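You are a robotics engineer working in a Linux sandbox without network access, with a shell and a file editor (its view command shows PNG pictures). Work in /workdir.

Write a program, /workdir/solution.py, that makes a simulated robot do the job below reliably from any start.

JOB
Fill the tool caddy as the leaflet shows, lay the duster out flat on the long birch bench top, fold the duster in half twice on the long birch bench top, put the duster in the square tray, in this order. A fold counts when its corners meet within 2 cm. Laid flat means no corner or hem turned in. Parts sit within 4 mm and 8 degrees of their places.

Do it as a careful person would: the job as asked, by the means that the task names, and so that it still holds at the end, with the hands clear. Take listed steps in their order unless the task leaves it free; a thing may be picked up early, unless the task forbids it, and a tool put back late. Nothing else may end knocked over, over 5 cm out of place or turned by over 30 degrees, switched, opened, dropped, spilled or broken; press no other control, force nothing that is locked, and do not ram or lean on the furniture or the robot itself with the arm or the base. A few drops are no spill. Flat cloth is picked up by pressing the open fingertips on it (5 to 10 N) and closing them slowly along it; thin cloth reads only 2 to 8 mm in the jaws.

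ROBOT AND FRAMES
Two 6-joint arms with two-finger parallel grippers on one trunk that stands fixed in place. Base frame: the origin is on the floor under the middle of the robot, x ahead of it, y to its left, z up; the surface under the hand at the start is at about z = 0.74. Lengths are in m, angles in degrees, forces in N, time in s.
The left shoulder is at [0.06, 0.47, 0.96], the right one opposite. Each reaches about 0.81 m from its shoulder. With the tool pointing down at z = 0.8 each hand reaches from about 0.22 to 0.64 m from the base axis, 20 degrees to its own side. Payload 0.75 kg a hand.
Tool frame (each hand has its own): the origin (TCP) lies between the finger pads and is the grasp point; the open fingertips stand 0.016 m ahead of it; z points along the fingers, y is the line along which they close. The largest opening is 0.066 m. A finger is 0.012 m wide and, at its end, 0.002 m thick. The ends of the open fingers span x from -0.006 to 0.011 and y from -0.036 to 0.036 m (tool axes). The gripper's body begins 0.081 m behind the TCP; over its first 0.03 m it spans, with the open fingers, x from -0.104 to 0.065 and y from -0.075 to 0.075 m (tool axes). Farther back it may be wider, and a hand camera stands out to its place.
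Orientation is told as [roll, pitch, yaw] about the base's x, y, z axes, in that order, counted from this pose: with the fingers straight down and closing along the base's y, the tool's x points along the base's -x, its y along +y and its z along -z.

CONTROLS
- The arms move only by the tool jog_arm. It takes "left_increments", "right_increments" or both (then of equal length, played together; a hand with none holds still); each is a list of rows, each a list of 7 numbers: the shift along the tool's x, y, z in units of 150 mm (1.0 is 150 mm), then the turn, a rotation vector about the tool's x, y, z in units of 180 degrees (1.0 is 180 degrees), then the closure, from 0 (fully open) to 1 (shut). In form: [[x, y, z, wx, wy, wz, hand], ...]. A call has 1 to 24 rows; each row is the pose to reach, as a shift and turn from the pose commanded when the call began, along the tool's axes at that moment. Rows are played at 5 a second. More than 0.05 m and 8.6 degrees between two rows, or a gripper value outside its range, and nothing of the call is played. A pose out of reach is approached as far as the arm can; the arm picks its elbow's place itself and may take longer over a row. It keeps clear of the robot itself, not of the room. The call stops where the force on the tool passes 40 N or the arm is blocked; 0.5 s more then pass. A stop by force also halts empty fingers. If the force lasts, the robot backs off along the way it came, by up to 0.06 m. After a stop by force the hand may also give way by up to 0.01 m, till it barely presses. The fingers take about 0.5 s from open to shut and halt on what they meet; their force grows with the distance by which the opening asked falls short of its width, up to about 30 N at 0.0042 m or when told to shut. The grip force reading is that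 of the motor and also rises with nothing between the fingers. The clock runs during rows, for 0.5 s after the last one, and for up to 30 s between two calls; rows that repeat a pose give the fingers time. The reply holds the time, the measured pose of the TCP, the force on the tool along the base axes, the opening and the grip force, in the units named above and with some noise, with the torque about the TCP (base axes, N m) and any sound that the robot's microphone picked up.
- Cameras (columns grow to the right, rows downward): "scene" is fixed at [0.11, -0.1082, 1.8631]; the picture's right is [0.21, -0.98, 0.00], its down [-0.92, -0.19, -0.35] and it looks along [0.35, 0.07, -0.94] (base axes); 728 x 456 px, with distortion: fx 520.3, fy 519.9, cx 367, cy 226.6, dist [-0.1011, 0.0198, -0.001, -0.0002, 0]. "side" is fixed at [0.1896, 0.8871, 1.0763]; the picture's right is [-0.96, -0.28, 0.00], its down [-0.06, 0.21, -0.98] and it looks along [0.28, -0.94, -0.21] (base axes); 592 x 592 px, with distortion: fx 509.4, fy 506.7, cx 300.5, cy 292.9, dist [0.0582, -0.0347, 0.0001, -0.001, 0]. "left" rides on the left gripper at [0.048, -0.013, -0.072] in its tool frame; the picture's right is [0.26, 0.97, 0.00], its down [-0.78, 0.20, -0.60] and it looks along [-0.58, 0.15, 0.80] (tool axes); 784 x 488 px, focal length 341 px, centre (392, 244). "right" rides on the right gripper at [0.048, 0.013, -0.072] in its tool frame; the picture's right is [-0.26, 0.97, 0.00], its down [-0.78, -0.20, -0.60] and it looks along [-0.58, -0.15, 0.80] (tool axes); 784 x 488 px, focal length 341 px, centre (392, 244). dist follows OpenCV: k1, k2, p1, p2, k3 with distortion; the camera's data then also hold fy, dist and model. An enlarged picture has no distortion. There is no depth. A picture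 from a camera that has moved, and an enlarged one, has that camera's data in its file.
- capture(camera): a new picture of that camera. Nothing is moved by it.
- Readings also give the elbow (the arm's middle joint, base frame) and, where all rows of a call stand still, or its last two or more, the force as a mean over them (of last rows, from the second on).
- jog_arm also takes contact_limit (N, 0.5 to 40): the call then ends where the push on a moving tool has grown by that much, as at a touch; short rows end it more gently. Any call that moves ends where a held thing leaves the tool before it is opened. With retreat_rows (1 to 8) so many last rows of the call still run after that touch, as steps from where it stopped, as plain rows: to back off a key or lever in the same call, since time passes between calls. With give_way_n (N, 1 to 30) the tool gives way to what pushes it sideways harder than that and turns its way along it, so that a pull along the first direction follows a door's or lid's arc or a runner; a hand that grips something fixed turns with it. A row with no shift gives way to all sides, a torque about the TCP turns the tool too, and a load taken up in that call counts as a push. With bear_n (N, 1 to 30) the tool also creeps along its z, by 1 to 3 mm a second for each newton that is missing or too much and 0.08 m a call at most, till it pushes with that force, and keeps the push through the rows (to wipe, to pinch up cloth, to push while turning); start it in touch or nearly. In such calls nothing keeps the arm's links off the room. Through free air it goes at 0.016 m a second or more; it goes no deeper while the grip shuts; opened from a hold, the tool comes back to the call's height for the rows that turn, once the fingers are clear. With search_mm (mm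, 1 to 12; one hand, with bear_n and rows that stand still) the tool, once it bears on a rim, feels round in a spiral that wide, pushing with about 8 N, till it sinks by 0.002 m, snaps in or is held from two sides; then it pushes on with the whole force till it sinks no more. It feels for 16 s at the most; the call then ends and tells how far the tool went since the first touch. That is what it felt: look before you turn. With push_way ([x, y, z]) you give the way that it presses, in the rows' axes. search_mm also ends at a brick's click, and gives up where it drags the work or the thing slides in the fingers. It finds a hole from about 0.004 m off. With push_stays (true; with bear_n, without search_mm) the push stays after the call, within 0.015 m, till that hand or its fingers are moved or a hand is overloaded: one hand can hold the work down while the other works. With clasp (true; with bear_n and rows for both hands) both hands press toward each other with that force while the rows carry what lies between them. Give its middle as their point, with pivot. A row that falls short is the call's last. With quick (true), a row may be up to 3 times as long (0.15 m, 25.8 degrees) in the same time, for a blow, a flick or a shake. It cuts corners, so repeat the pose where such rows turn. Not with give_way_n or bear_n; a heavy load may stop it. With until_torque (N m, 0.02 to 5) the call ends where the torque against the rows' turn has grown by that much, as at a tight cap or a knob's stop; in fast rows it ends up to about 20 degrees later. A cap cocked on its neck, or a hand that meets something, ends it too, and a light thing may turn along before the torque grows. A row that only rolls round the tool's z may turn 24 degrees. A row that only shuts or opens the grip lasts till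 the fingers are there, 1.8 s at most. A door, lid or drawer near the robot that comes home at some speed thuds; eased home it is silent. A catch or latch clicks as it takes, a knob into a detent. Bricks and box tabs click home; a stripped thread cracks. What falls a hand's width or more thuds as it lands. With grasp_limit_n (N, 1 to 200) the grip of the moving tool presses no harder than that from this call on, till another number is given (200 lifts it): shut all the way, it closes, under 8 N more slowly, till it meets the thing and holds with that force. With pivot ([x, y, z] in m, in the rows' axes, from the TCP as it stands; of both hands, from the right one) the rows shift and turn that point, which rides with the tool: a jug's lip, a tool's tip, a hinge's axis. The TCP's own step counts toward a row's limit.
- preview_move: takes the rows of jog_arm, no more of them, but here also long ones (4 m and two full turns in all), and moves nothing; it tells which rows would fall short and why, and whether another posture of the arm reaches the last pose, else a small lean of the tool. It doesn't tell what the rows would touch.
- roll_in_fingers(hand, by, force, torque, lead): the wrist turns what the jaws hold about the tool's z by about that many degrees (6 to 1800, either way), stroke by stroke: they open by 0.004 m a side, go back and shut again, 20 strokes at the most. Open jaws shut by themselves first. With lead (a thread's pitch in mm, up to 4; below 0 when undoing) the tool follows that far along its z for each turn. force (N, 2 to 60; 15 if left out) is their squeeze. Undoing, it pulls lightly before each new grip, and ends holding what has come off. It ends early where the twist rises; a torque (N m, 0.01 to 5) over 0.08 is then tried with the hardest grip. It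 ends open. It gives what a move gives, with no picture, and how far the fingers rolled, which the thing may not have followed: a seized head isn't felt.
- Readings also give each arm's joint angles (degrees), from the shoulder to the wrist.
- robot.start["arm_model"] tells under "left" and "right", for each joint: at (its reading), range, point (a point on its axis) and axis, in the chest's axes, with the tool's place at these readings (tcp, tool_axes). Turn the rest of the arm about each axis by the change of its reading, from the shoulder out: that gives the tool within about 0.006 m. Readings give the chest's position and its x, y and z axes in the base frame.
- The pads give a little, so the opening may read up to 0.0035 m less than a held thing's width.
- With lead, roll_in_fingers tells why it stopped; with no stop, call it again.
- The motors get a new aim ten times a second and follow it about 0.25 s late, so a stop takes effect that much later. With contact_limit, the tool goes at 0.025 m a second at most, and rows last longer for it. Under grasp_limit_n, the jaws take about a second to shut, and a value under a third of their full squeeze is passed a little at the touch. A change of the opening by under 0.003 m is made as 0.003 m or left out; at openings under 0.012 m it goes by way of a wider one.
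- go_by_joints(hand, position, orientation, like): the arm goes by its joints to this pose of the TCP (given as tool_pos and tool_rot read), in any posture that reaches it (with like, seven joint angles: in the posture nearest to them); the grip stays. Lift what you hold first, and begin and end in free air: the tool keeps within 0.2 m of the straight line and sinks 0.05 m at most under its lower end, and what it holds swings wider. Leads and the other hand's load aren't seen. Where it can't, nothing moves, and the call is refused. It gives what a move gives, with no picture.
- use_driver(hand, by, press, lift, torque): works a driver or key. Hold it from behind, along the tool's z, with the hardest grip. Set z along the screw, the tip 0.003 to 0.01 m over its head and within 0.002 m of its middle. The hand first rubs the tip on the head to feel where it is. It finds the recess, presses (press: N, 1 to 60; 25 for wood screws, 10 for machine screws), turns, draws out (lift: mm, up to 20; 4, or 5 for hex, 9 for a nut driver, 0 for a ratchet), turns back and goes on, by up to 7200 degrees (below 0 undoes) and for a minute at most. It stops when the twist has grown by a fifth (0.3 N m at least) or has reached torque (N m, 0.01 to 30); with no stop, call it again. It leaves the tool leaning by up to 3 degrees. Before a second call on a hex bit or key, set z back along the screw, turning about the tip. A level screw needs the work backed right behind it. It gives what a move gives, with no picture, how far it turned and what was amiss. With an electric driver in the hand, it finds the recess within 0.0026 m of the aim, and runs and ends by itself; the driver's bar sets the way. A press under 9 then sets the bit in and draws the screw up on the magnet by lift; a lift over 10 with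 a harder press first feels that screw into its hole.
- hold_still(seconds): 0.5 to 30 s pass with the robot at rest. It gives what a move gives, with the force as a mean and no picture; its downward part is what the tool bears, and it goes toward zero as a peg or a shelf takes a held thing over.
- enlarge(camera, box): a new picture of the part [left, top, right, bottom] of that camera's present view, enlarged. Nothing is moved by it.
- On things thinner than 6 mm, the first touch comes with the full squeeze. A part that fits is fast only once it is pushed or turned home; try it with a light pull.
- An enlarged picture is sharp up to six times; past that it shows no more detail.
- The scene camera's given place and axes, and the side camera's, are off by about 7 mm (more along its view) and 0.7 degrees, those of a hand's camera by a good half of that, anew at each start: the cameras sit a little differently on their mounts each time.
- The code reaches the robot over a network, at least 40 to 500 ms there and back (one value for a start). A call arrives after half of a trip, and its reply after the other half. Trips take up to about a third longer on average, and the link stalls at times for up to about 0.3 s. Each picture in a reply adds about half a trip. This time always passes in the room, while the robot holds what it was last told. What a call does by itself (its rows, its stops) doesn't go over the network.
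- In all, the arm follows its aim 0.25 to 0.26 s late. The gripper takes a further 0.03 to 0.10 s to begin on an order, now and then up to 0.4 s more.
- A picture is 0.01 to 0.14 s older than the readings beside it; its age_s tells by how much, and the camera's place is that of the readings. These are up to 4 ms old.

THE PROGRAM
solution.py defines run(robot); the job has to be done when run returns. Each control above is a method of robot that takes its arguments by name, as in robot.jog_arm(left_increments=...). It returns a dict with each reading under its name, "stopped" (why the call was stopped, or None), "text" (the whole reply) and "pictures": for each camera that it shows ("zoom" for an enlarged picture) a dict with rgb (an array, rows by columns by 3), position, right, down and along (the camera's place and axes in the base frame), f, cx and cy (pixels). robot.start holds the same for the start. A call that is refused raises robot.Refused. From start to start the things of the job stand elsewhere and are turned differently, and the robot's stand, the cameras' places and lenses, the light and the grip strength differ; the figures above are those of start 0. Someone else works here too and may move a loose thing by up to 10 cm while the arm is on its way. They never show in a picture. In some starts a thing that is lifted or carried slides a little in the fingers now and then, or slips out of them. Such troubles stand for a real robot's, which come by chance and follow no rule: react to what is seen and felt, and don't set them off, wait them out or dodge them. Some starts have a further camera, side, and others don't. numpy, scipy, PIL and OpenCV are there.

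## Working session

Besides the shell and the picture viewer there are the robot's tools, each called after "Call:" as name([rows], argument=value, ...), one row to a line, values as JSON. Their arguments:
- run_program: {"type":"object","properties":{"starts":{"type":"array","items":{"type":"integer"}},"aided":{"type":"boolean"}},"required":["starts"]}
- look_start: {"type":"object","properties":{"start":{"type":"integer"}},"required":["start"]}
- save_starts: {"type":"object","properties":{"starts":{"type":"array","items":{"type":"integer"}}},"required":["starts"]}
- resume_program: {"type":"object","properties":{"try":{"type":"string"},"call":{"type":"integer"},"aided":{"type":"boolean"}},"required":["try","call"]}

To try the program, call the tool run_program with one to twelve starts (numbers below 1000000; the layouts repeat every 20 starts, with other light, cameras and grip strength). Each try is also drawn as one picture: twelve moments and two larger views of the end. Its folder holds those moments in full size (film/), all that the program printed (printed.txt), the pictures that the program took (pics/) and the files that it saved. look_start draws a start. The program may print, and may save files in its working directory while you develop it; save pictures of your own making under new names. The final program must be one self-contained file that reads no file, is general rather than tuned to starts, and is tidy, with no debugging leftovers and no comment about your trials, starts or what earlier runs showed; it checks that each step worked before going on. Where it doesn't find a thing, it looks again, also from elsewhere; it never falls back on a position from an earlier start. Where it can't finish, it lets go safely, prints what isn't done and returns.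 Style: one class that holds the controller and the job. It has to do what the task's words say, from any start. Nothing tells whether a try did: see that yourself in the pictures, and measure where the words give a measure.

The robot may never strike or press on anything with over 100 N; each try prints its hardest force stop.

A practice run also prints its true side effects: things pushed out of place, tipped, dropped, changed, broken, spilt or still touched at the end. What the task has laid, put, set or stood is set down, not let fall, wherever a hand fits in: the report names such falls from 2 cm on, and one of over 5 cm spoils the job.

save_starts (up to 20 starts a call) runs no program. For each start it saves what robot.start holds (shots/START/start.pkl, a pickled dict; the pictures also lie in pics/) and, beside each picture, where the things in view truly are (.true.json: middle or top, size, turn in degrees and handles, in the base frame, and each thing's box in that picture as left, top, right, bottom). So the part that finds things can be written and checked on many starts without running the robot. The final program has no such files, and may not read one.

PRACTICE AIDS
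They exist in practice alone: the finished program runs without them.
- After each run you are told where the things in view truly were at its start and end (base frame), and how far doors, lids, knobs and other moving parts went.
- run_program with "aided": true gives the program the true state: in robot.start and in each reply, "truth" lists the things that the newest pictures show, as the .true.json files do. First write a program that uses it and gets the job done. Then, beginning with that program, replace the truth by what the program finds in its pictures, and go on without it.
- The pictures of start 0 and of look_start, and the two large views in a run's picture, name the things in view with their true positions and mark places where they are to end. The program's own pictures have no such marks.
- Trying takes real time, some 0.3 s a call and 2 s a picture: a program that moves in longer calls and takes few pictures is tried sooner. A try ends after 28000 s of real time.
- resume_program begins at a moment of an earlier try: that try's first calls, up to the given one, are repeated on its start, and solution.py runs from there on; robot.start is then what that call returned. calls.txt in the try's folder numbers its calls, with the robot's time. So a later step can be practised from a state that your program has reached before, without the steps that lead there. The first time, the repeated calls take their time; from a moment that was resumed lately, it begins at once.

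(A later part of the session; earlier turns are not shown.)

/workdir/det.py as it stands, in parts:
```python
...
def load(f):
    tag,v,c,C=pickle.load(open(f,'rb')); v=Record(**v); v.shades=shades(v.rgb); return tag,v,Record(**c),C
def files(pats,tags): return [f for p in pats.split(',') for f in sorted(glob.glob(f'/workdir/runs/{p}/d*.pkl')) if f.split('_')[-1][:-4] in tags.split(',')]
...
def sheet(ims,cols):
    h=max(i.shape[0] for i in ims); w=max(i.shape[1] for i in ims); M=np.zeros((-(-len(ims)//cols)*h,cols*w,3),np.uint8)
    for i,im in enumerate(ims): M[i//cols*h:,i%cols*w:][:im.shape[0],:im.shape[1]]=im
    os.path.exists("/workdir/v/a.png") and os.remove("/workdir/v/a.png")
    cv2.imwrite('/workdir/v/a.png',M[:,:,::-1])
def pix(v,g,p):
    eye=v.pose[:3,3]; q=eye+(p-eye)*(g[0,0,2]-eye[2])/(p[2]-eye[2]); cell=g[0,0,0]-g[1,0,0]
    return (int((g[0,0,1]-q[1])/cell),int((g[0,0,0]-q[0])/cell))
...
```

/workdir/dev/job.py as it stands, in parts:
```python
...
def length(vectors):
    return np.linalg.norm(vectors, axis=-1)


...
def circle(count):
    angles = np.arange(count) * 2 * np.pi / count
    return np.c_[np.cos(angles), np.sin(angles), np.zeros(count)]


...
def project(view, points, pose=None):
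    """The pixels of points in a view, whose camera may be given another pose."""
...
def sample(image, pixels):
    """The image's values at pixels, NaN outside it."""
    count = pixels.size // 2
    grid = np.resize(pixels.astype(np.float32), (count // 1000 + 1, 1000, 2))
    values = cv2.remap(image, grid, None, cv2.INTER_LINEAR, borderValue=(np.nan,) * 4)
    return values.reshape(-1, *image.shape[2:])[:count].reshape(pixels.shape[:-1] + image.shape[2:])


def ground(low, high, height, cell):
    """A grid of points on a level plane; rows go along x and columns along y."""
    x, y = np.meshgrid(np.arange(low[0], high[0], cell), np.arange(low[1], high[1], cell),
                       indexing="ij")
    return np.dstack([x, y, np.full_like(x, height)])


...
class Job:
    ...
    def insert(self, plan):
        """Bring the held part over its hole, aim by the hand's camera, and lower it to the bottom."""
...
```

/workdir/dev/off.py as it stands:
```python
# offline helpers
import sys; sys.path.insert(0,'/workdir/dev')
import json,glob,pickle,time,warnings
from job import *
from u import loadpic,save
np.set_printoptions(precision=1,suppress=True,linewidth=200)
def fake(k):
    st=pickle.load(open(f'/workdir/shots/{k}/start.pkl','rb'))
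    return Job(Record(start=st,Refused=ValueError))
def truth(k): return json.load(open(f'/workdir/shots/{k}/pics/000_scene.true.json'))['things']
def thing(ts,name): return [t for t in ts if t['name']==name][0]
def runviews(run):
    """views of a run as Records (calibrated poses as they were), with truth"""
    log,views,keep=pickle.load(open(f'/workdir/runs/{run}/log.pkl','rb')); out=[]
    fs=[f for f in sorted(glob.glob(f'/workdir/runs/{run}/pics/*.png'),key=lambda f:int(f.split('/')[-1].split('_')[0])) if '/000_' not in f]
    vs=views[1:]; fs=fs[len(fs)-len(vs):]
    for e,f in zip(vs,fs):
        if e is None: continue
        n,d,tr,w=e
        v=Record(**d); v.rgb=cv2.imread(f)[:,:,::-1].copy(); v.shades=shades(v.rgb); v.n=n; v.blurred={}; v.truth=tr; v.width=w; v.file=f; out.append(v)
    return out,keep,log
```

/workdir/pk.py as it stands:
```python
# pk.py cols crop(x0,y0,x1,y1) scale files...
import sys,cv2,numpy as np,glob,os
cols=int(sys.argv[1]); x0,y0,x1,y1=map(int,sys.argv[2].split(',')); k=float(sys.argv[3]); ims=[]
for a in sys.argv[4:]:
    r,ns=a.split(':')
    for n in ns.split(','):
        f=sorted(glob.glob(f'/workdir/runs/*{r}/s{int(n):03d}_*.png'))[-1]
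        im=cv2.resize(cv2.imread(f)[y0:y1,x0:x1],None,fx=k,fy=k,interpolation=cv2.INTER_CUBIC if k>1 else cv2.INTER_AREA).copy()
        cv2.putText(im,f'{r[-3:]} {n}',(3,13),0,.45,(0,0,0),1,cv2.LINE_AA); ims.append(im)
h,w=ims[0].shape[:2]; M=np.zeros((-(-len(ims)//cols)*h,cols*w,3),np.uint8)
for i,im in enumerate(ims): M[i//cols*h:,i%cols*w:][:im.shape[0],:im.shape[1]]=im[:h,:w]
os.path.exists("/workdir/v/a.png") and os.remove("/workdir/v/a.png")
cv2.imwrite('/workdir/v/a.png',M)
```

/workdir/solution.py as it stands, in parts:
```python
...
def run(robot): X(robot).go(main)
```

View /workdir/v/a.png

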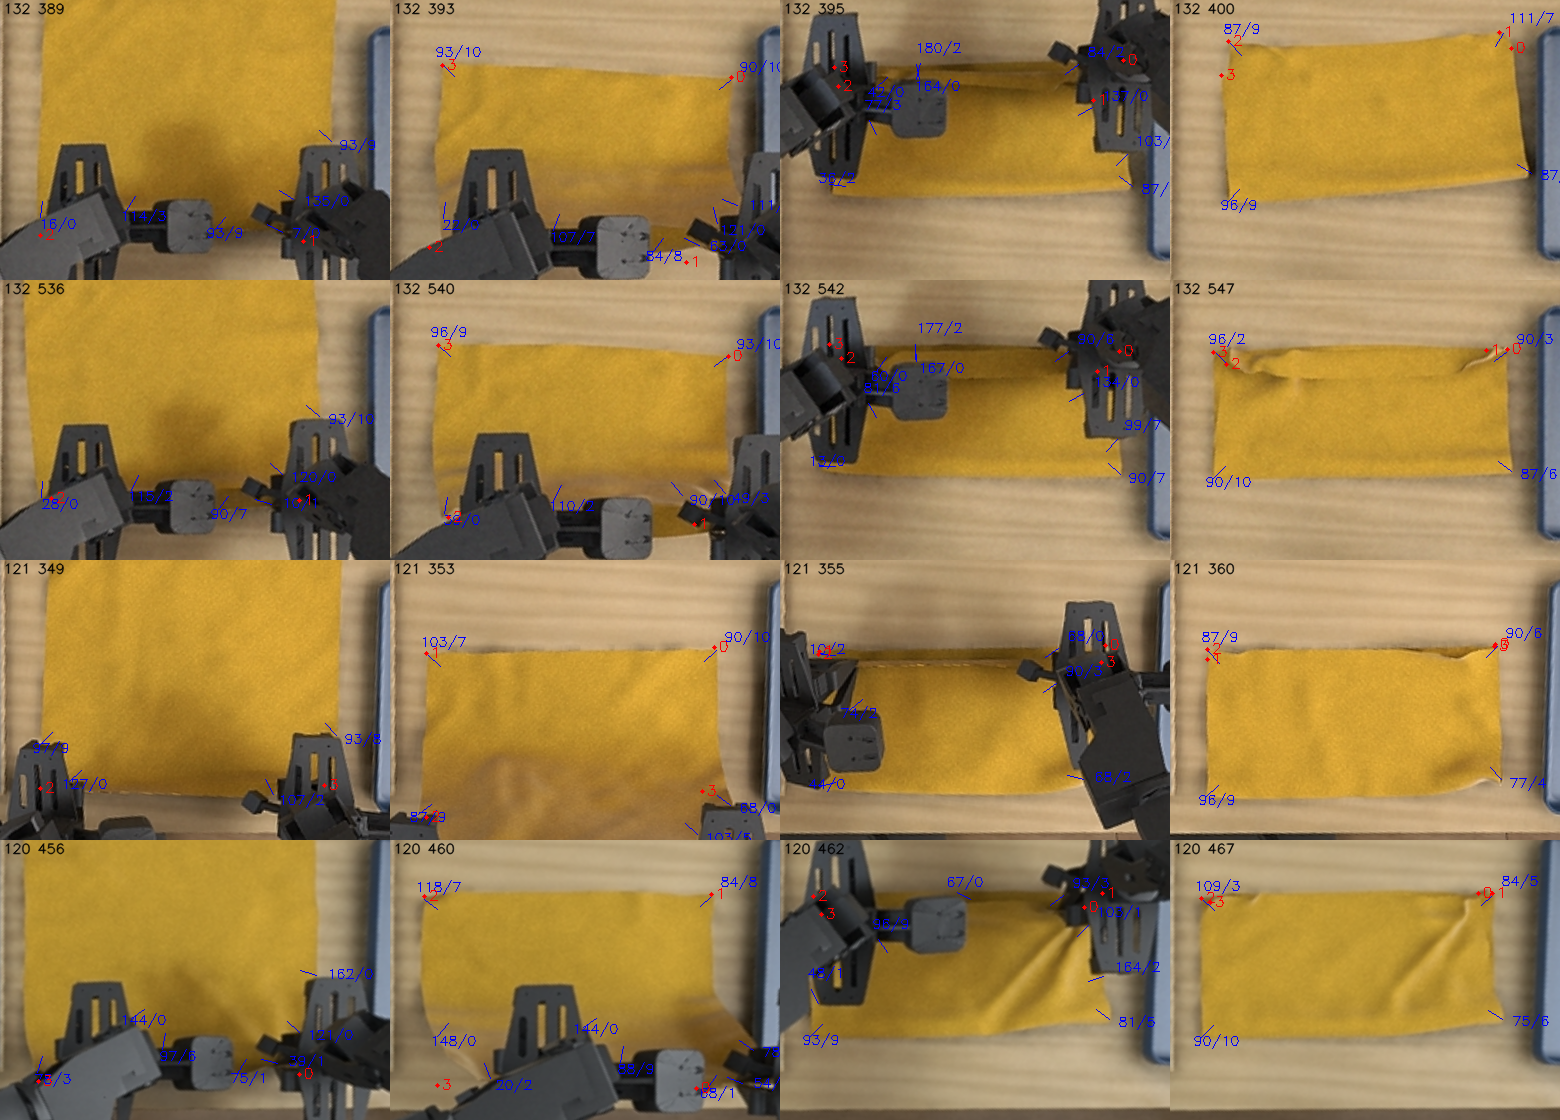

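```bash
cd /workdir && cat > t13.py <<'E'
import glob,re,numpy as np,ast
rows=[]
for f in sorted(glob.glob('/workdir/runs/0[4-7]*/out.txt')):
    L=open(f).read().split('\n')
    for i,l in enumerate(L):
        if '] fold1 l tip' not in l: continue
        v=[np.array(list(map(float,x.split()))) for x in re.findall(r'\[([-\d. ]+)\]',l.split('] ',1)[1])]
        hems=sides=None; w=[]
        for p in L[i::-1][:25]:
            if hems is None and '] hems [' in p: hems=list(map(float,re.search(r'hems \[(.*?)\]',p)[1].split()))
            if sides is None and 'hem sides' in p: sides=list(map(float,re.search(r'sides \[(.*?)\]',p)[1].split())); break
            if '] pinch' in p: w=[p.split('corner ')[1].replace('lean ','')]+w
        ms=[]
        for p in L[i+1:i+22]:
            if 'pinch' in p or 'room' in p: break
            if 'MEET' in p: ms.append(np.array(ast.literal_eval(p[p.index('[['):])))
        if not ms or hems is None or sides is None: continue
        for k in (0,1):
            tip,rel=v[2*k],v[2*k+1]; own=int(w[k].split()[0])
            C=ms[-1]; other=[c for c in range(4) if c!=own and abs(C[c,1]-C[own,1])<100][0]
            rows.append((hems[k],f.split('/')[3],'lr'[k],w[k],sides[k],rel,ms[0][own]-tip,C[own]-tip,C[own]-C[other]))
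for r in sorted(rows,key=lambda r:r[0]): print(f'{r[0]:5.1f}',r[1][1:].replace('_start','/'),r[2],r[3],round(r[4]),'held',r[5].astype(int),'raw',r[6].astype(int)[[0,2]],'fin',r[7].astype(int)[[0,2]],'err',r[8])
E
python t13.py
```

```text
  3.8 70/103 l 0 34 14/0 w 1.4 280 held [ -8 -39  -2] raw [12 -7] fin [10 -9] err [12  3  1]
  3.9 49/67 l 0 47 2/0 w 1.4 283 held [ 13 -37  -7] raw [16 -7] fin [11 -7] err [ 3 -3  0]
  5.7 70/105 r 2 41 28/0 w 1.5 279 held [ 3 33 24] raw [40 -8] fin [38 -7] err [28 -7  1]
  5.7 71/120 r 0 37 7/0 w 1.5 284 held [ 5 29 15] raw [16 -5] fin [12 -7] err [14 -2  0]
  5.8 70/114 l 3 42 2/0 w 1.5 284 held [ 12 -37  -4] raw [ 8 -4] fin [ 3 -5] err [ 4  5 -3]
  6.2 45/0 l 3 40 7/0 w 1.6 280 held [  2 -27   5] raw [3 0] fin [4 4] err [-9  3 12]
  6.3 70/116 l 3 39 2/0 w 1.5 281 held [ 16 -29  -4] raw [3 0] fin [-6 -1] err [-3 -1  3]
  6.7 71/121 l 2 38 21/0 w 1.6 287 held [  7 -38   5] raw [12 -9] fin [ 10 -10] err [10 -1  0]
  7.2 45/0 r 0 43 7/15 w 1.6 288 held [ 2 13 24] raw [32  2] fin [29 -1] err [ 13 -15   3]
  7.6 71/132 r 1 22 28/0 w 1.5 282 held [-14  11  13] raw [54 -5] fin [53 -5] err [ 19 -11   0]
  9.8 71/120 l 3 19 7/0 w 1.5 281 held [ -6 -16  -5] raw [-8  9] fin [-4 15] err [-12   9  21]
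 10.3 70/109 l 3 34 21/0 w 1.6 282 held [  6 -38   0] raw [12 -4] fin [11 -4] err [2 5 9]
 10.5 70/102 r 0 37 28/0 w 1.6 292 held [ 2 37 10] raw [ 7 -1] fin [11 -7] err [-3 -4  1]
 11.2 49/65 r 2 41 7/0 w 1.4 291 held [ 0 37  2] raw [16 -1] fin [12 -2] err [14 -3 -2]
 11.4 49/67 r 1 41 14/0 w 1.8 286 held [ 8 33 16] raw [14 -6] fin [11 -7] err [ 3 -5  0]
 11.4 49/71 l 2 37 14/0 w 1.5 283 held [  6 -24   0] raw [9 6] fin [8 2] err [ 4 -2  3]
 11.7 70/102 l 1 36 7/0 w 1.6 285 held [-11 -25  11] raw [ 3 13] fin [4 8] err [ 0  5 10]
 12.3 71/124 l 1 39 7/0 w 1.4 282 held [  5 -38   9] raw [12  1] fin [4 1] err [-6  0  7]
 12.5 70/100 r 0 36 28/0 w 1.9 279 held [ 0 12 26] raw [33  1] fin [30 -3] err [14 -7 -2]
 12.5 70/113 l 3 31 2/0 w 1.4 287 held [ -6 -24  17] raw [7 2] fin [4 1] err [-10   4   7]
 12.5 71/124 r 2 41 28/0 w 1.9 286 held [ 9 32 -4] raw [21  2] fin [20  1] err [11 -4  5]
 13.0 70/105 l 1 28 2/0 w 1.8 283 held [ -4 -29   3] raw [ 35 -12] fin [ 39 -12] err [28 26 -3]
 13.1 71/120 l 3 38 2/0 w 1.7 282 held [ -4 -34  14] raw [ 7 12] fin [11 10] err [-3  5 18]
 13.1 71/132 l 2 30 7/0 w 1.5 291 held [ -7 -35  -2] raw [37 -3] fin [35 -3] err [34  5  5]
 13.2 47/4 r 3 27 7/15 w 1.7 280 held [-24  20   4] raw [18 25] fin [30 12] err [-2 -5 16]
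 14.2 70/106 l 1 33 2/0 w 1.6 288 held [-15 -22  -5] raw [29 18] fin [29  9] err [16  9 15]
 14.5 49/78 r 1 41 2/0 w 1.7 288 held [-3 32 23] raw [-10  12] fin [42  0] err [16 -6  0]
 14.7 70/106 r 0 26 21/0 w 1.4 285 held [ 1 13 20] raw [23  7] fin [18 -4] err [ 6 -1  1]
 14.8 71/127 l 3 35 2/0 w 1.8 284 held [ -4 -21  21] raw [20 14] fin [23 -5] err [3 5 1]
 15.3 70/100 l 3 36 7/0 w 1.5 288 held [ -2 -39   6] raw [12  3] fin [6 0] err [-1  1  9]
 16.0 70/109 r 0 35 2/0 w 1.6 282 held [10 32  3] raw [16  1] fin [17 -4] err [ 2 -2  1]
 16.2 47/4 l 0 33 7/0 w 1.7 287 held [  6 -32   9] raw [ 9 -2] fin [ 9 -4] err [11 -2  2]
 17.2 71/132 l 2 33 7/0 w 1.9 281 held [  5 -29  14] raw [ 0 16] fin [41 -3] err [31 12  4]
 17.7 71/121 r 3 45 2/0 w 0.9 295 held [ 6 33 15] raw [22 -3] fin [17 -5] err [-2  0  1]
 17.8 71/130 l 0 42 2/0 w 1.5 283 held [  7 -31   2] raw [-21   0] fin [30 -7] err [26 -1  3]
 18.1 49/78 l 2 21 21/0 w 2.0 280 held [  0 -14 -10] raw [-14  -5] fin [33  6] err [22 26 17]
 18.4 46/1 l 3 24 14/-15 w 2.6 283 held [  0 -20   9] raw [11 -8] fin [11 -9] err [-6  4  1]
 18.5 71/132 r 1 43 7/0 w 1.1 287 held [ 0 25 26] raw [21 20] fin [51 -8] err [29 -8  0]
 18.6 49/65 l 1 42 7/0 w 1.8 284 held [ -7 -31  22] raw [25  4] fin [26  2] err [2 0 6]
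 18.7 71/127 r 2 32 14/0 w 1.4 286 held [-11  31  14] raw [10  9] fin [5 6] err [ 1 -3  5]
 18.9 46/1 r 0 41 2/0 w 1.8 278 held [11 37  4] raw [11 -1] fin [11  0] err [-13   3   5]
 20.0 71/120 r 0 37 28/0 w 1.7 288 held [ 6 23 23] raw [21 14] fin [33 -2] err [ 16 -17   3]
 20.1 70/103 r 1 31 2/0 w 1.4 291 held [-27  15   8] raw [-4 20] fin [4 5] err [-9 -1  7]
 21.1 70/116 r 2 38 28/0 w 1.7 281 held [ 5 29 21] raw [25 -3] fin [23 -7] err [ 6 -2  1]
 24.7 49/71 r 1 40 2/0 w 1.9 287 held [ 4 31 15] raw [41  2] fin [41  0] err [ 1 -6  5]
 26.1 70/114 r 2 38 28/0 w 1.9 290 held [ 5 34 18] raw [29 -4] fin [30 -8] err [-2  4  0]
 28.5 70/113 r 2 34 28/0 w 6.1 291 held [ 4 28 20] raw [28  0] fin [27 -5] err [ 1 -1  3]
 30.8 71/130 r 1 44 28/0 w 1.5 291 held [-3  5 36] raw [27 22] fin [-44   1] err [-84 -61   8]
```

```bash
cd /workdir && cat > t14.py <<'E'
# spreads: what was held, how the far hem lay
import glob,re,numpy as np,ast,sys
for f in sorted(glob.glob('/workdir/runs/07[01]*/out.txt')):
    L=open(f).read().split('\n'); share=0
    for i,l in enumerate(L):
        if '] see ' in l: share=float(l.split('] see ')[1].split()[0])
        if '] SPREAD' not in l: continue
        a=l.split('SPREAD ')[1].split(); pin={}; held=[]; hems=[]; after=None
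        for p in L[i+1:]:
            if '] pinch' in p: w=p.split('] ')[1].split(); pin[w[1][0]]=f'{w[3]}:{w[4]}'
            if '] held' in p: held.append(p)
            if '] hems' in p: hems.append(p.split('hems ')[1])
            if '] see' in p: after=p; break
        if not after: continue
        kite=a[2]=='0.0'
        if kite!=(sys.argv[1]=='k'): continue
        o=f"{f.split('/')[3][-3:]}/{l[1:4]} {share:.2f} {a[1]},{a[2]} {pin.get('l')} {pin.get('r')} ->{after.split('] see ')[1].split()[0]}"
        if held:
            C=np.array(ast.literal_eval(re.search(r'\[\[.*?\]\]',held[0])[0])); A=int(pin['l'][0]); 
            Q=np.array(ast.literal_eval(re.findall(r'\[\[.*?\]\]',held[0])[1]))
            o+=' '+' '.join(f'{(A+k)%4}({C[(A+k)%4][0]},{C[(A+k)%4][1]})' for k in (1,2,3))+' '+re.sub(r'\s+',' ',hems[0])
        print(o)
E
python t14.py k
```

```text
100/283 0.56 0.9,0.0 1:21 0:64 ->0.78 2(288,75) 3(176,333) 0(52,274) [ 48.3 135.5] -16 0.266
100/303 0.78 0.9,0.0 1:14 0:23 ->0.74 2(296,89) 3(181,335) 0(36,302) [ 37.5 122.8] -17 0.266
100/340 0.36 0.9,0.0 2:31 3:24 ->0.71 3(59,254) 0(218,337) 1(254,63) [ 73.9 109.7] -9 0.266
100/363 0.71 0.9,0.0 2:35 3:57 ->0.72 3(70,249) 0(201,336) 1(268,63) [ 59.1 123.5] -16 0.266
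100/395 0.48 0.9,0.0 2:38 3:37 ->0.75 3(77,257) 0(219,337) 1(254,57) [ 71.5 113.9] -10 0.266
100/417 0.75 0.9,0.0 2:28 3:50 ->0.75 3(77,252) 0(220,337) 1(282,77) [ 47.9 105.6] -11 0.266
100/436 0.75 0.9,0.0 2:29 3:47 ->0.75 3(78,258) 0(216,337) 1(290,76) [ 34.9 107.7] -16 0.266
100/468 0.39 0.9,0.0 2:27 1:19 ->0.82 3(237,14) 0(270,282) 1(46,288) [85.8 54.2] 4 0.255
101/259 0.52 0.6,0.0 2:16 1:18 ->0.75 3(205,8) 0(212,295) 1(7,297) [89.9 89.5] 0 0.255
101/331 0.39 0.9,0.0 3:16 0:43 ->0.47 0(188,146) 1(37,283) 2(110,225) [ 76.6 212.9] -32 0.266
101/382 0.40 0.9,0.0 0:32 1:6 ->0.76 1(-7,283) 2(206,309) 3(193,35) [81.6 78.8] -3 0.247
101/464 0.47 0.9,0.0 3:12 0:59 ->0.56 0(192,78) 1(78,333) 2(78,221) [102. 181.3] -17 0.266
102/280 0.53 0.9,0.0 1:19 2:64 ->0.63 2(112,267) 3(194,286) 0(275,96) [ 51.6 158.1] -18 0.266
103/264 0.48 0.9,0.0 0:20 3:59 ->0.62 1(33,220) 2(134,325) 3(204,97) [ 95.1 153.9] -13 0.266
105/259 0.43 0.9,0.0 1:22 2:64 ->0.59 2(243,110) 3(169,319) 0(135,256) [ 75. 165.1] -19 0.266
106/268 0.42 1.0,0.0 0:27 3:49 ->0.57 1(103,224) 2(178,328) 3(236,114) [ 83.2 156. ] -15 0.266
106/352 0.55 1.0,0.0 1:32 0:50 ->0.62 2(122,258) 3(146,323) 0(266,126) [ 43. 169.7] -29 0.266
107/268 0.50 1.0,0.0 3:20 2:48 ->0.64 0(277,90) 1(206,293) 2(60,258) [ 49.3 140.3] -15 0.266
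107/332 0.42 0.9,0.0 2:20 1:54 ->0.75 3(280,101) 0(205,347) 1(68,256) [ 46.3 109.2] -14 0.266
107/354 0.75 0.8,0.0 3:1 2:94 ->0.79
107/391 0.81 0.9,0.0 3:5 2:134 ->0.82
107/448 0.41 1.0,0.0 0:23 1:47 ->0.66 1(91,273) 2(181,368) 3(233,112) [100.4 141.5] -3 0.266
108/293 0.45 0.8,0.0 2:12 1:13 ->0.66 3(156,97) 0(232,288) 1(20,278) [105.9 83.6] 2 0.266
108/329 0.41 1.0,0.0 0:32 3:36 ->0.69 1(81,259) 2(165,357) 3(236,104) [ 64.8 122.2] -13 0.266
108/453 0.39 1.0,0.0 0:20 1:6 ->0.74 1(-2,293) 2(221,293) 3(214,6) [91.8 84.6] 2 0.255
108/589 0.36 0.9,0.0 2:26 3:54 ->0.65 3(39,251) 0(150,304) 1(189,76) [ 93.7 137.6] -9 0.266
109/240 0.49 0.6,0.0 2:27 1:11 ->0.74 3(163,3) 0(250,273) 1(-2,290) [88.9 43.9] 5 0.266
113/263 0.38 0.9,0.0 0:25 1:18 ->0.79 1(44,269) 2(275,299) 3(265,12) [70.7 64.9] 2 0.256
114/226 0.41 0.5,0.0 1:26 2:58 ->0.64 2(124,271) 3(179,339) 0(246,79) [ 81.9 139.3] -13 0.266
114/294 0.38 1.0,0.0 0:18 1:68 ->0.51 1(218,131) 2(46,311) 3(121,248) [106.4 153.2] -4 0.266
116/280 0.37 1.0,0.0 3:19 0:50 ->0.74 0(70,264) 1(159,303) 2(305,108) [ 22.3 163.2] -23 0.266
121/247 0.38 0.6,0.0 2:33 1:56 ->0.32 3(85,223) 0(87,341) 1(55,277) [262.5 209.9] 12 0.266
122/359 0.47 0.9,0.0 0:33 3:34 ->0.69 1(98,261) 2(187,335) 3(253,95) [ 61.9 127.4] -15 0.266
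123/255 0.43 0.7,0.0 2:31 1:71 ->0.33
123/287 0.48 0.9,0.0 2:26 1:37 ->0.63 3(71,265) 0(159,295) 1(235,104) [ 55.5 134.2] -17 0.266
123/419 0.46 0.8,0.0 0:33 1:32 ->0.74 1(13,263) 2(219,315) 3(233,56) [77.2 96.9] -3 0.266
123/462 0.68 0.8,0.0 0:35 3:117 ->0.45 1(110,132) 2(97,330) 3(84,201) [121.3 202. ] -18 0.259
124/252 0.44 0.8,0.0 3:22 0:34 ->0.24
124/280 0.39 1.0,0.0 0:31 3:23 ->0.78 1(239,8) 2(272,300) 3(52,287) [93.1 72.6] 4 0.243
127/259 0.34 1.0,0.0 0:49 1:52 ->0.33 1(85,284) 2(115,343) 3(124,173) [295.9 200.3] 7 0.266
128/306 0.33 0.7,0.0 2:14 1:78 ->0.3 3(69,215) 0(136,319) 1(79,273) [289.2 189.1] 22 0.266
128/342 0.38 0.8,0.0 0:26 1:8 ->0.83 1(1,280) 2(252,265) 3(238,-10) [56.1 44.9] 2 0.237
130/233 0.40 0.8,0.0 0:16 1:19 ->0.66 1(62,276) 2(250,314) 3(159,94) [93.1 92.9] 0 0.266
130/268 0.37 0.9,0.0 0:28 1:12 ->0.37 1(193,207) 2(191,305) 3(89,242) [274.9 137.3] 45 0.266
131/261 0.41 0.7,0.0 2:57 0:85 ->0.61 3(119,159) 0(40,335) 1(218,134) [ 59.5 227.4] -40 0.266
131/309 0.51 0.9,0.0 1:19 3:102 ->0.59 2(240,125) 3(101,325) 0(113,235) [ 44.3 188.9] -32 0.266
131/448 0.40 0.9,0.0 2:34 3:39 ->0.65 3(172,117) 0(190,312) 1(47,257) [103.4 108.5] -6 0.258
131/489 0.36 0.9,0.0 2:26 3:71 ->0.52 3(79,224) 0(45,372) 1(153,134) [ 94.5 210.1] -25 0.266
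135/451 0.33 0.6,0.0 2:33 0:86 ->0.41 3(149,156) 0(97,296) 1(169,191) [168.7 191.9] 0 0.266
```

```bash
cd /workdir && python t14.py e | awk '{print}' | cut -c1-130
```

```text
100/538 0.67 0.5,0.9 3:11 0:21 ->0.93 0(42,300) 1(283,316) 2(318,30) [21.1 53.7] -6 0.266
101/486 0.56 0.9,0.9 3:12 0:12 ->0.74 0(-21,256) 1(227,283) 2(177,84) [48.2 42.9] -3 0.219
101/535 0.42 0.5,0.7 3:49 1:13 ->0.43
102/303 0.63 0.9,0.8 1:13 3:26 ->0.35 2(107,232) 3(37,298) 0(238,130) [ 74.2 219.4] -33 0.266
102/324 0.35 0.9,0.8 1:19 0:25 ->0.95 2(290,-11) 3(323,280) 0(42,302) [46.9 19. ] 5 0.266
103/289 0.62 0.9,0.8 0:22 3:19 ->0.92 1(224,5) 2(279,277) 3(7,296) [68.1 27.6] 3 0.266
103/329 0.93 0.9,0.9 0:20 1:23 ->0.95 1(4,295) 2(284,300) 3(276,9) [28.5 22.1] 1 0.258
105/281 0.59 0.9,0.9 1:17 2:10 ->0.85 2(44,286) 3(293,281) 0(285,-10) [45.6 44.2] 2 0.256
106/291 0.57 1.0,0.7 0:13 3:9 ->0.89 1(305,22) 2(308,312) 3(44,283) [36.2 38.1] -1 0.244
106/376 0.62 1.0,0.7 1:32 0:24 ->0.94 2(300,-12) 3(301,270) 0(41,286) [37.9 26.6] 1 0.243
107/487 0.47 0.7,0.4 3:18 2:7 ->0.89 0(295,-29) 1(293,237) 2(42,289) [40.3 46.6] 3 0.266
108/352 0.69 1.0,0.9 0:15 3:19 ->0.86 1(203,5) 2(284,280) 3(5,296) [66.7 26.8] 4 0.254
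108/502 0.41 0.7,0.7 3:4 2:18 ->0.8 0(184,-1) 1(263,253) 2(8,299) [86.1 48.8] 6 0.266
109/280 0.40 0.0,1.0 3:15 0:16 ->0.4
109/298 0.40 0.4,0.9 3:20 0:17 ->0.85 0(-1,295) 1(237,283) 2(233,-10) [56. 51.2] 1 0.266
113/378 0.69 0.7,0.8 3:5 2:23 ->0.96 0(310,-9) 1(318,276) 2(40,300) [25.9 19.1] 2 0.266
114/317 0.51 1.0,0.7 0:8 1:16 ->0.92 1(50,293) 2(296,320) 3(300,27) [34.5 42.2] -3 0.246
114/370 0.71 0.9,0.9 3:10 2:19 ->0.96 0(289,-12) 1(323,256) 2(40,298) [45.2 16.5] 6 0.266
116/309 0.74 1.0,0.8 3:17 2:18 ->0.85 0(281,12) 1(274,297) 2(51,297) [55.8 61.2] 1 0.266
120/237 0.40 0.4,0.8 2:6 1:27 ->0.73 3(218,7) 0(276,258) 1(42,298) [107.9 50.7] 5 0.266
120/261 0.73 0.8,0.9 3:21 0:17 ->0.94 0(52,296) 1(314,270) 2(289,-14) [40.1 26.8] 4 0.266
120/398 0.43 0.8,0.9 2:121 0:102 ->0.49 3(159,5) 0(186,284) 1(138,297) [173.8 154.6] 3 0.266
120/419 0.49 0.5,1.0 3:27 0:24 ->0.96 0(43,286) 1(312,266) 2(291,-25) [39.6 27.5] 4 0.247
121/269 0.32 0.6,0.3 2:5 1:36 ->0.51 3(217,139) 0(30,340) 1(130,222) [ 55.2 225.7] -39 0.266
121/290 0.51 0.3,0.8 2:63 3:20 ->0.65 3(-41,256) 0(228,258) 1(202,62) [45.9 34.8] 2 0.19
121/315 0.71 1.0,0.8 2:17 3:18 ->0.97 3(2,295) 0(287,307) 1(285,15) [16.2 19.1] 0 0.266
122/279 0.35 0.3,0.4 2:17 0:38 ->0.4 3(187,100) 0(59,309) 1(199,173) [103.1 244.2] -32 0.266
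122/437 0.65 0.5,0.8 0:53 2:19 ->0.67 1(235,159) 2(40,302) 3(32,75) [141.2 28.7] 25 0.266
122/462 0.71 0.0,0.8 3:14 2:26 ->0.86 0(285,-21) 1(260,235) 2(39,300) [49.2 32.3] 2 0.266
122/508 0.88 0.3,0.8 3:21 2:24 ->0.95 0(304,-17) 1(277,239) 2(42,294) [32.1 17.8] 4 0.266
123/317 0.64 0.9,0.7 2:18 1:9 ->0.83 3(269,7) 0(243,294) 1(7,289) [30.7 50.2] -1 0.257
123/487 0.45 0.3,0.4 0:65 2:15 ->0.27 1(77,122) 2(6,289) 3(83,179) [204.5 217.8] -3 0.266
124/394 0.48 0.9,0.9 1:18 2:16 ->0.96 2(31,293) 3(319,271) 0(307,-8) [28.9 16.3] 2 0.266
127/280 0.33 1.0,0.5 0:20 1:58 ->0.51 1(215,201) 2(60,322) 3(278,154) [ 26.2 195.6] -33 0.266
127/328 0.50 0.9,0.8 3:13 2:18 ->0.86 0(291,-9) 1(287,278) 2(42,288) [47.5 41.8] 1 0.257
127/514 0.43 1.0,0.3 3:19 0:83 ->0.52 0(121,231) 1(111,323) 2(252,92) [ 76. 200.8] -27 0.266
127/549 0.50 0.6,0.8 2:26 1:12 ->0.9 3(282,60) 0(262,286) 1(44,286) [13.2 53.3] -4 0.259
128/393 0.89 0.8,0.7 0:33 1:23 ->0.93 1(12,293) 2(275,269) 3(265,-10) [41.1 33.9] 4 0.259
128/428 0.90 0.8,1.0 0:8 1:5 ->0.91 1(14,287) 2(270,286) 3(253,8) [52.1 38.7] 6 0.266
130/299 0.37 0.9,1.0 0:23 1:18 ->0.94 1(42,293) 2(321,301) 3(305,10) [25.2 20.3] 0 0.266
130/450 0.38 1.0,0.9 0:74 1:11 ->0.47 1(51,288) 2(267,179) 3(97,29) [183.1 50.5] 24 0.266
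130/480 0.47 1.0,0.9 3:74 2:22 ->0.58 0(92,-65) 1(263,170) 2(43,303) [187.7 46.4] 32 0.266
130/505 0.62 0.5,0.7 0:95 1:20 ->0.49 1(42,268) 2(227,173) 3(65,-7) [210.8 50.3] 37 0.266
131/371 0.31 0.8,0.8 0:78 2:25 ->0.42 1(224,207) 2(9,307) 3(110,72) [206.6 69.9] 15 0.266
131/398 0.42 0.8,0.8 0:95 1:18 ->0.58 1(10,297) 2(232,184) 3(107,6) [205.6 53.8] 26 0.266
132/290 0.50 0.9,1.0 3:75 0:20 ->0.77 0(41,291) 1(311,219) 2(224,-60) [96.2 23.2] 16 0.266
132/343 0.55 1.0,0.8 2:23 1:16 ->0.95 3(303,26) 0(294,318) 1(41,283) [33.9 47.8] -4 0.257
132/475 0.49 0.8,0.9 3:117 0:123 ->0.5 0(142,290) 1(148,298) 2(188,15) [154.1 189.1] -8 0.266
132/495 0.50 0.9,0.7 2:13 0:10 ->0.94 3(297,-5) 0(312,285) 1(36,283) [33.4 26. ] 2 0.266
135/241 0.42 0.6,0.3 1:19 3:92 ->0.53 2(225,129) 3(104,324) 0(103,179) [ 57. 191.3] -29 0.266
135/262 0.53 0.6,0.7 1:16 2:13 ->0.81 2(42,291) 3(293,289) 0(292,54) [42.6 41.9] 0 0.245
135/346 0.53 0.5,0.8 0:16 2:24 ->0.84 1(266,48) 2(266,320) 3(42,288) [51.8 72.8] -6 0.256
135/475 0.41 0.6,0.2 2:27 1:20 ->0.86 3(250,-6) 0(293,278) 1(40,264) [80.8 44.8] 5 0.266
```

```bash
cd /workdir && cat > aft.py <<'E'
# aft.py cols scale start/n ...: picture before, first held and after a spread
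import sys,glob,re,subprocess
args=[]
for a in sys.argv[4:]:
    s,n=a.split('/'); f=sorted(glob.glob(f'/workdir/runs/*_start{s}/out.txt'))[-1]; L=open(f).read().split('\n')
    i=[k for k,l in enumerate(L) if l.startswith(f'[{n} ') and re.search(r'\] (SPREAD|DRAG|FETCH|TURN)',l)][0]
    num=lambda l:l[1:].split()[0]
    d={'b':num([l for l in L[:i] if '] see' in l][-1]),'a':num([l for l in L[i:] if '] see' in l][0])}
    d['h']=num(([l for l in L[i:] if '] held' in l or '] see' in l])[0])
    args.append(f.split('/')[3]+':'+','.join(d[k] for k in sys.argv[3]))
subprocess.run(['python','pk.py',sys.argv[1],'0,20,390,440',sys.argv[2],*args])
E
python aft.py 8 .55 ba 103/289 108/352 108/502 109/298 120/237 127/549 135/262 135/346 123/317 135/475 101/486 130/233 101/259 101/382 108/453 109/240 105/281 116/309 107/487 106/291
```

```text
(no output)
```

View /workdir/v/a.png

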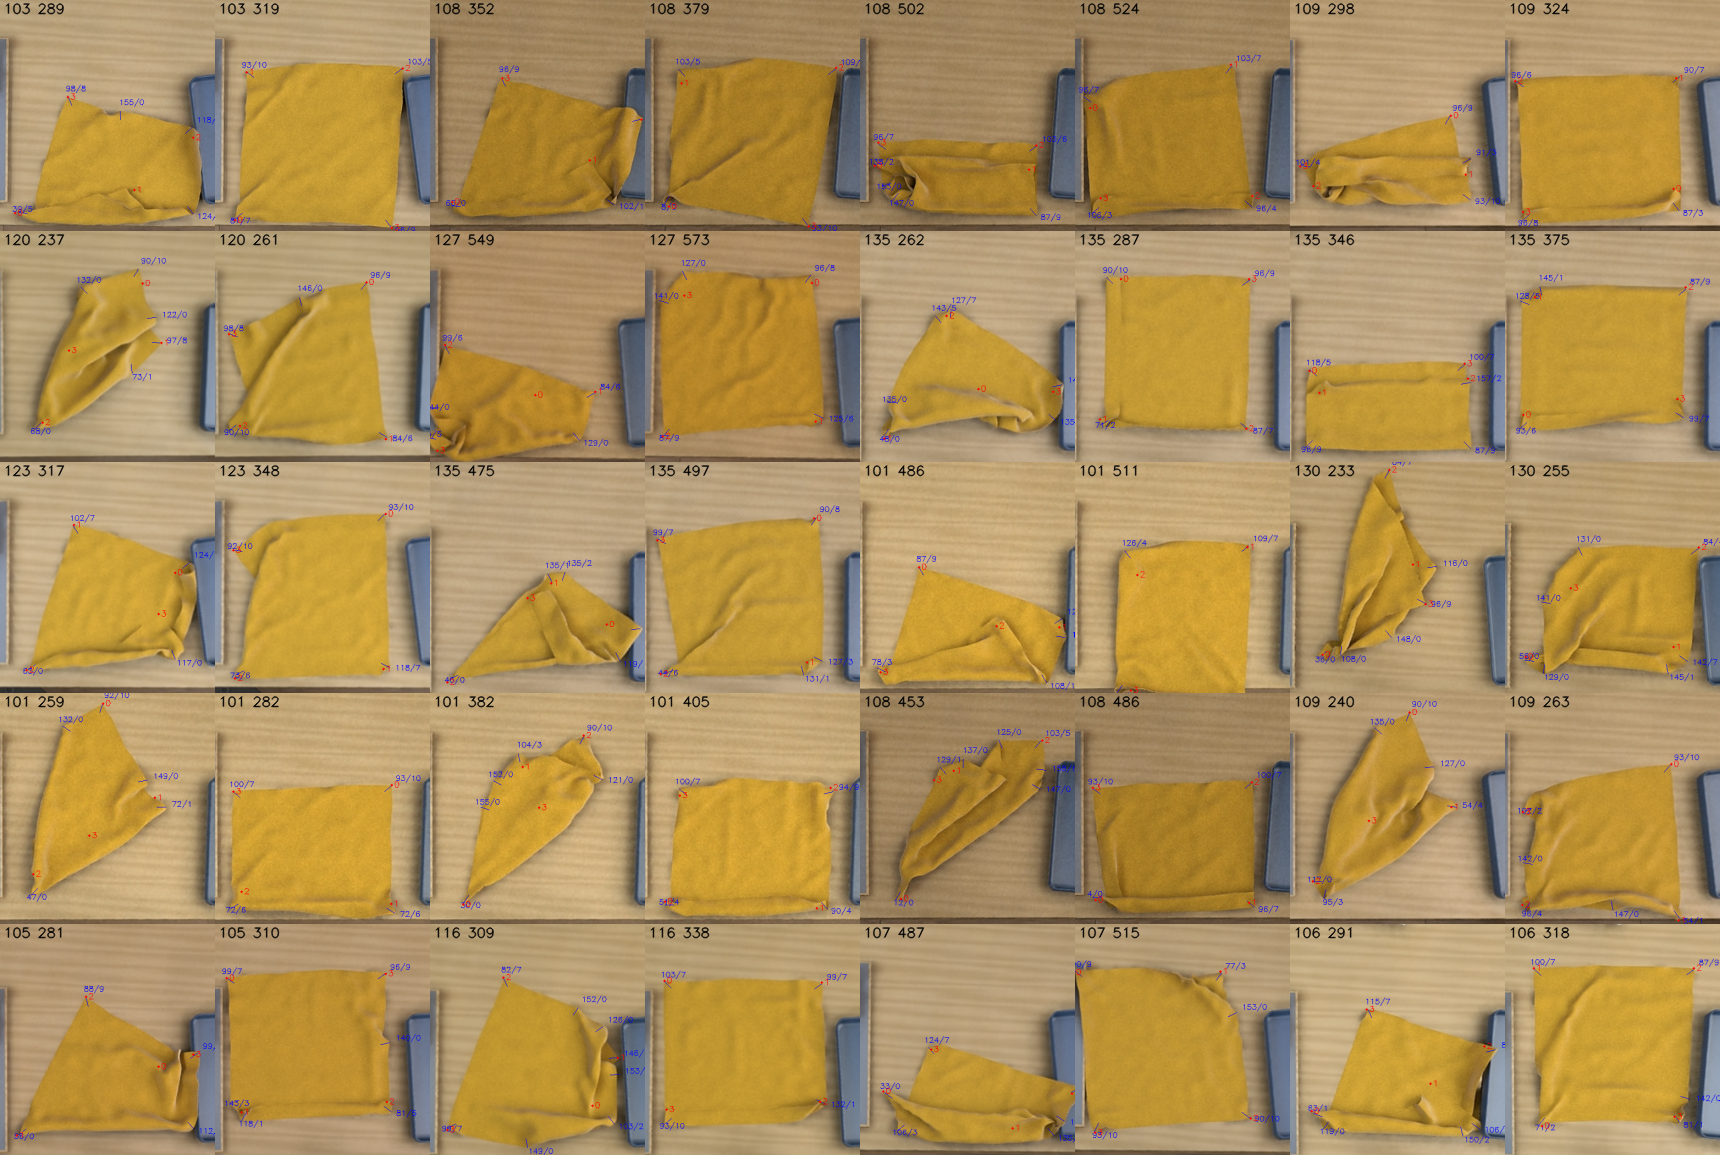

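```bash
cd /workdir && awk -F'[ :]+' '$1>=370 && $1<=450' runs/071_start124/calls.txt | cut -c1-90 | paste - - | column -t -s$'\t' | cut -c1-170; grep -E "^\[(37[0-9]|3[89][0-9]|4[0-4][0-9]) " runs/071_start124/out.txt | cut -c1-60 | paste - - -
```

```text
[371 838s 1523r] see 0.87 open 0.9 top 0.757 [[-5, -19, 8], 	[374 850s 1546r] SMOOTH 1 1	[376 855s 1555r] see 0.87 open 0.89 top 0.757 [[-5, -19, 8],
[376 855s 1555r] FETCH 2.5 0.18	[382 880s 1617r] pinch left corner 0 12 lean 21/165 w 1.8	[382 880s 1617r] pinch right corner 3 19 lean 21/30 w 1.6
[384 883s 1633r] held 0.6 open 0.76 top 0.882 [[-11, 35, 137	[386 886s 1644r] held 0.42 open 0.61 top 0.934 [[-12, 35, 17	[392 902s 1688r] see 0.48 open 0.51 top 0.768 [[45, 26, 28],
[394 902s 1693r] see 0.48 open 0.51 top 0.768 [[45, 26, 28],	[394 902s 1693r] MARK it394	[394 902s 1693r] SPREAD 2.9 0.9 0.9
[399 934s 1802r] pinch left corner 1 18 lean 21/30 w 1.8	[399 934s 1802r] pinch right corner 2 16 lean 2/0 w 1.3	[406 950s 1877r] held 0.78 open 0.95 top 0.76 [[307, -8, 1],
[406 950s 1877r] hems [28.9 16.3] 2 0.266	[409 961s 1913r] held 0.79 open 0.96 top 0.759 [[316, 2, 1],	[409 961s 1913r] hems [24.9 17.9] 0 0.266
[416 976s 1941r] see 0.96 open 1.0 top 0.753 [[296, 2, 1], [	[416 976s 1941r] MARK it416	[420 996s 1978r] SMOOTH 2 2
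[423 1007s 1999r] see 0.95 open 0.98 top 0.753 [[296, 2, 1],	[423 1007s 1999r] MARK flat0	[424 1007s 2002r] room 13 29 [ 0.  -8.1 -0. ] 0
[424 1007s 2002r] hem sides [282.3 285.5] [[13, 6], [11, 291	[424 1007s 2002r] MEET flat open 0.98 [[296, 2, 1], [9, 8, 9	[429 1027s 2046r] STOP stopped in row 14 (left hand): the he
[431 1030s 2059r] pinch left corner 1 39 lean 7/0 w 1.4	[431 1030s 2059r] pinch right corner 2 41 lean 28/0 w 1.9	[433 1033s 2070r] held 0.77 open 0.95 top 0.767 [[292, 10, 1
[433 1033s 2070r] hems [12.3 12.5]	[435 1036s 2082r] held 0.58 open 0.79 top 0.867 [[223, 15, 1	[437 1039s 2092r] held 0.39 open 0.64 top 0.922 [[180, 8, 1]
[438 1045s 2114r] fold1 l tip [160.  44.   7.] corner [  5. 	[439 1045s 2118r] held 0.3 open 0.47 top 0.768 [[184, 9, 1],	[444 1059s 2158r] see 0.46 open 0.48 top 0.767 [[179, 0, 1],
[444 1059s 2158r] MEET raw1 10:10 32:13 open 0.48 [[179, 0, 	[448 1072s 2201r] MEET s 10:11 32:14 open 0.48 [[173, -4, 1]	bash: column: command not found
```

```bash
cd /workdir && cat > tm.py <<'E'
import sys,pickle
log,_,_=pickle.load(open(f'/workdir/runs/{sys.argv[1]}/log.pkl','rb')); a,b=map(int,sys.argv[2:4]); o=''
for n in range(a,b):
    c,kw,r=log[n-1]; rows=max([len(v) for k,v in kw.items() if k.endswith('increments')],default=0)
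    o+=f"{n}:{c[0]}{''.join(k[0] for k in kw if k.endswith('increments'))}{rows or ''} {r.get('clock',0)-log[n-2][2].get('clock',0):.1f} | "
print(o)
E
python tm.py 071_start124 234 282; python tm.py 071_start124 392 424; head -5 runs/071_start124/calls.txt
```

```text
234:e 0.0 | 235:jr19 406.9 | 236:jr6 2.2 | 237:jr18 5.5 | 238:jr4 1.6 | 239:jr6 2.2 | 240:jr2 1.5 | 241:jr4 1.8 | 242:jr1 1.2 | 243:jr18 15.1 | 244:jr4 1.8 | 245:jr9 2.7 | 246:jr24 5.8 | 247:jr22 5.3 | 248:jr3 6.3 | 249:jr5 1.9 | 250:jr19 4.8 | 251:e -466.6 | 252:e 0.0 | 253:jlr22 473.6 | 254:jlr6 2.2 | 255:jlr18 4.8 | 256:jlr3 1.5 | 257:jlr1 1.1 | 258:jlr8 2.1 | 259:jl19 4.7 | 260:jr24 5.8 | 261:jr3 1.5 | 262:jr3 1.9 | 263:jr5 1.9 | 264:jr24 5.8 | 265:jr12 3.3 | 266:e -510.2 | 267:e 0.0 | 268:jr20 517.0 | 269:jr6 2.2 | 270:jr18 6.9 | 271:jr4 1.7 | 272:jr9 2.7 | 273:jr24 5.8 | 274:jr24 5.7 | 275:jr10 2.9 | 276:jr3 1.7 | 277:jr5 1.9 | 278:jr19 4.8 | 279:e -553.3 | 280:e 0.0 | 281:jlr24 561.1 | 
392:e -902.3 | 393:e 0.0 | 394:e 0.0 | 395:jlr24 911.1 | 396:jlr13 3.6 | 397:jlr6 2.1 | 398:jlr18 14.6 | 399:jlr4 2.3 | 400:jlr8 2.6 | 401:jlr10 2.9 | 402:jlr1 1.2 | 403:jlr1 1.2 | 404:jlr24 5.8 | 405:jlr8 2.5 | 406:e -949.9 | 407:jlr24 956.3 | 408:jlr20 4.9 | 409:e -961.2 | 410:jlr1 963.1 | 411:jlr3 1.7 | 412:jlr5 1.9 | 413:jlr24 5.9 | 414:jlr14 3.8 | 415:e -976.4 | 416:e 0.0 | 417:jr24 984.0 | 418:jr23 5.6 | 419:jr16 4.1 | 420:jr7 2.3 | 421:jr24 5.7 | 422:jr24 5.7 | 423:e -1007.4 | 
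1 4.2 s jog_arm
2 4.7 s enlarge
3 5.6 s enlarge
4 6.3 s enlarge
5 10.5 s jog_arm
```

```bash
cd /workdir && cat det.py; ls runs/*/d[0-9]*_*.pkl | sed 's/.*_\([a-z0-9]*\)\.pkl/\1/' | sort | uniq -c; ls -d runs/*/d[0-9]*_*.pkl | cut -d/ -f2 | cut -c1-3 | uniq -c; cat build.py
```

```text
# det.py RUNPAT tags cols cell_mm: rectified closeups
import sys; sys.path.insert(0,'/workdir/dev')
from off import *
import os
def load(f):
    tag,v,c,C=pickle.load(open(f,'rb')); v=Record(**v); v.shades=shades(v.rgb); return tag,v,Record(**c),C
def files(pats,tags): return [f for p in pats.split(',') for f in sorted(glob.glob(f'/workdir/runs/{p}/d*.pkl')) if f.split('_')[-1][:-4] in tags.split(',')]
def rect(v,mid,half,cell,z=.745):
    g=ground(mid[:2]-half,mid[:2]+half,z,cell)[::-1,::-1]
    return g,np.ascontiguousarray(np.nan_to_num(sample(v.rgb.astype(np.float32),project(v,g))).astype(np.uint8))
def sheet(ims,cols):
    h=max(i.shape[0] for i in ims); w=max(i.shape[1] for i in ims); M=np.zeros((-(-len(ims)//cols)*h,cols*w,3),np.uint8)
    for i,im in enumerate(ims): M[i//cols*h:,i%cols*w:][:im.shape[0],:im.shape[1]]=im
    os.path.exists("/workdir/v/a.png") and os.remove("/workdir/v/a.png")
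    cv2.imwrite('/workdir/v/a.png',M[:,:,::-1])
def pix(v,g,p):
    eye=v.pose[:3,3]; q=eye+(p-eye)*(g[0,0,2]-eye[2])/(p[2]-eye[2]); cell=g[0,0,0]-g[1,0,0]
    return (int((g[0,0,1]-q[1])/cell),int((g[0,0,0]-q[0])/cell))
if __name__=='__main__':
    ims=[]; cell=float(sys.argv[4])/1000
    for f in files(sys.argv[1],sys.argv[2]):
        tag,v,c,C=load(f); g,t=rect(v,c.middle,np.array([.1,.175 if tag[-1]=='1' else .11]),cell)
        for i,p in enumerate(C): q=pix(v,g,p); cv2.circle(t,q,2,(255,0,0),-1); cv2.putText(t,str(i),(q[0]+4,q[1]+4),0,.45,(255,0,0),1)
        cv2.putText(t,f.split('start')[1].replace('/d',' ')[:-4]+f' {c.share:.2f} {(c.sides*1000).round().astype(int)}',(3,13),0,.45,(0,0,0),1,cv2.LINE_AA); ims.append(t)
    sheet(ims,int(sys.argv[3]))
     21 end
     12 f1
      8 f2
      8 pre1
      4 pre2
     21 raw1
      8 raw2
      2 sq
      8 t2
     22 tug1
     20 049
      3 050
      3 051
      2 052
      1 056
      1 057
      1 058
      1 059
      3 060
      1 061
      1 062
      1 063
      1 064
      1 065
      1 066
      1 067
      1 068
      1 069
      9 070
     61 071
# build.py [final]: joins parts/*.py into dev/job.py (and solution.py with "final")
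import glob,sys
src='\n'.join(open(f).read().rstrip('\n')+'\n' for f in sorted(glob.glob('/workdir/parts/*.py')))
src=src.replace('\n\n\n\n','\n\n\n')
compile(src,'job.py','exec')
open('/workdir/dev/job.py','w').write(src)
if 'final' in sys.argv: open('/workdir/solution.py','w').write(src)
print(len(src.splitlines()),'lines')
```

```bash
cd /workdir && cat > t15.py <<'E'
import sys; sys.path.insert(0,'/workdir')
from det import *
def response(v,c,cell=.0008):
    half=np.ptp(c.outline,axis=0)[:2]/2+.012; mid=(c.outline.max(0)+c.outline.min(0))/2
    g=ground(mid[:2]-half,mid[:2]+half,BENCH+.003,cell)[::-1,::-1]
    sh=np.nan_to_num(sample(v.shades,project(v,g))); rgb=np.nan_to_num(sample(v.rgb.astype(np.float32),project(v,g)))
    L=np.log(rgb[...,:2].sum(-1)+20)
    m=np.zeros(g.shape[:2],np.uint8); P=((g[0,0,:2]-c.outline[:,:2])/cell)[:,::-1].round().astype(np.int32); cv2.fillPoly(m,[P],1)
    depth=cv2.distanceTransform(m,cv2.DIST_L2,5)*cell
    s=.0016/cell
    H=[ndimage.gaussian_filter(L,s,order=o)*s*s for o in ((2,0),(1,1),(0,2))]
    r=np.abs(H[0]+H[2])/2+np.sqrt(((H[0]-H[2])/2)**2+H[1]**2)
    return g,rgb,r,depth
if __name__=='__main__':
    ims=[]
    for f in files(sys.argv[1],sys.argv[2])[int(sys.argv[4]):int(sys.argv[5])]:
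        tag,v,c,C=load(f); g,rgb,r,depth=response(v,c)
        t=rgb.astype(np.uint8).copy(); k=np.clip((r-.006)/.014,0,1)[...,None]*(depth>.005)[...,None]; t=(t*(1-k)+k*np.array([0,0,255])).astype(np.uint8)
        for i,p in enumerate(C): q=pix(v,g,p); cv2.circle(t,q,2,(255,0,0),-1); cv2.putText(t,str(i),(q[0]+4,q[1]+4),0,.45,(255,0,0),1)
        D=length(C[:,None]-C)*1000; e=[round(D[a,b]) for a in range(4) for b in range(a) if D[a,b]<130]
        cv2.putText(t,f.split('start')[1].replace('/d',' ')[:-4]+f' {e if len(e)<3 else max(e)} {(c.sides*1000).round().astype(int)}',(3,t.shape[0]-30),0,.42,(0,0,0),1,cv2.LINE_AA); ims.append(t)
    sheet(ims,int(sys.argv[3]))
E
python t15.py "049*,070*,071*" raw1,pre1 4 0 30
```

```text
(no output)
```

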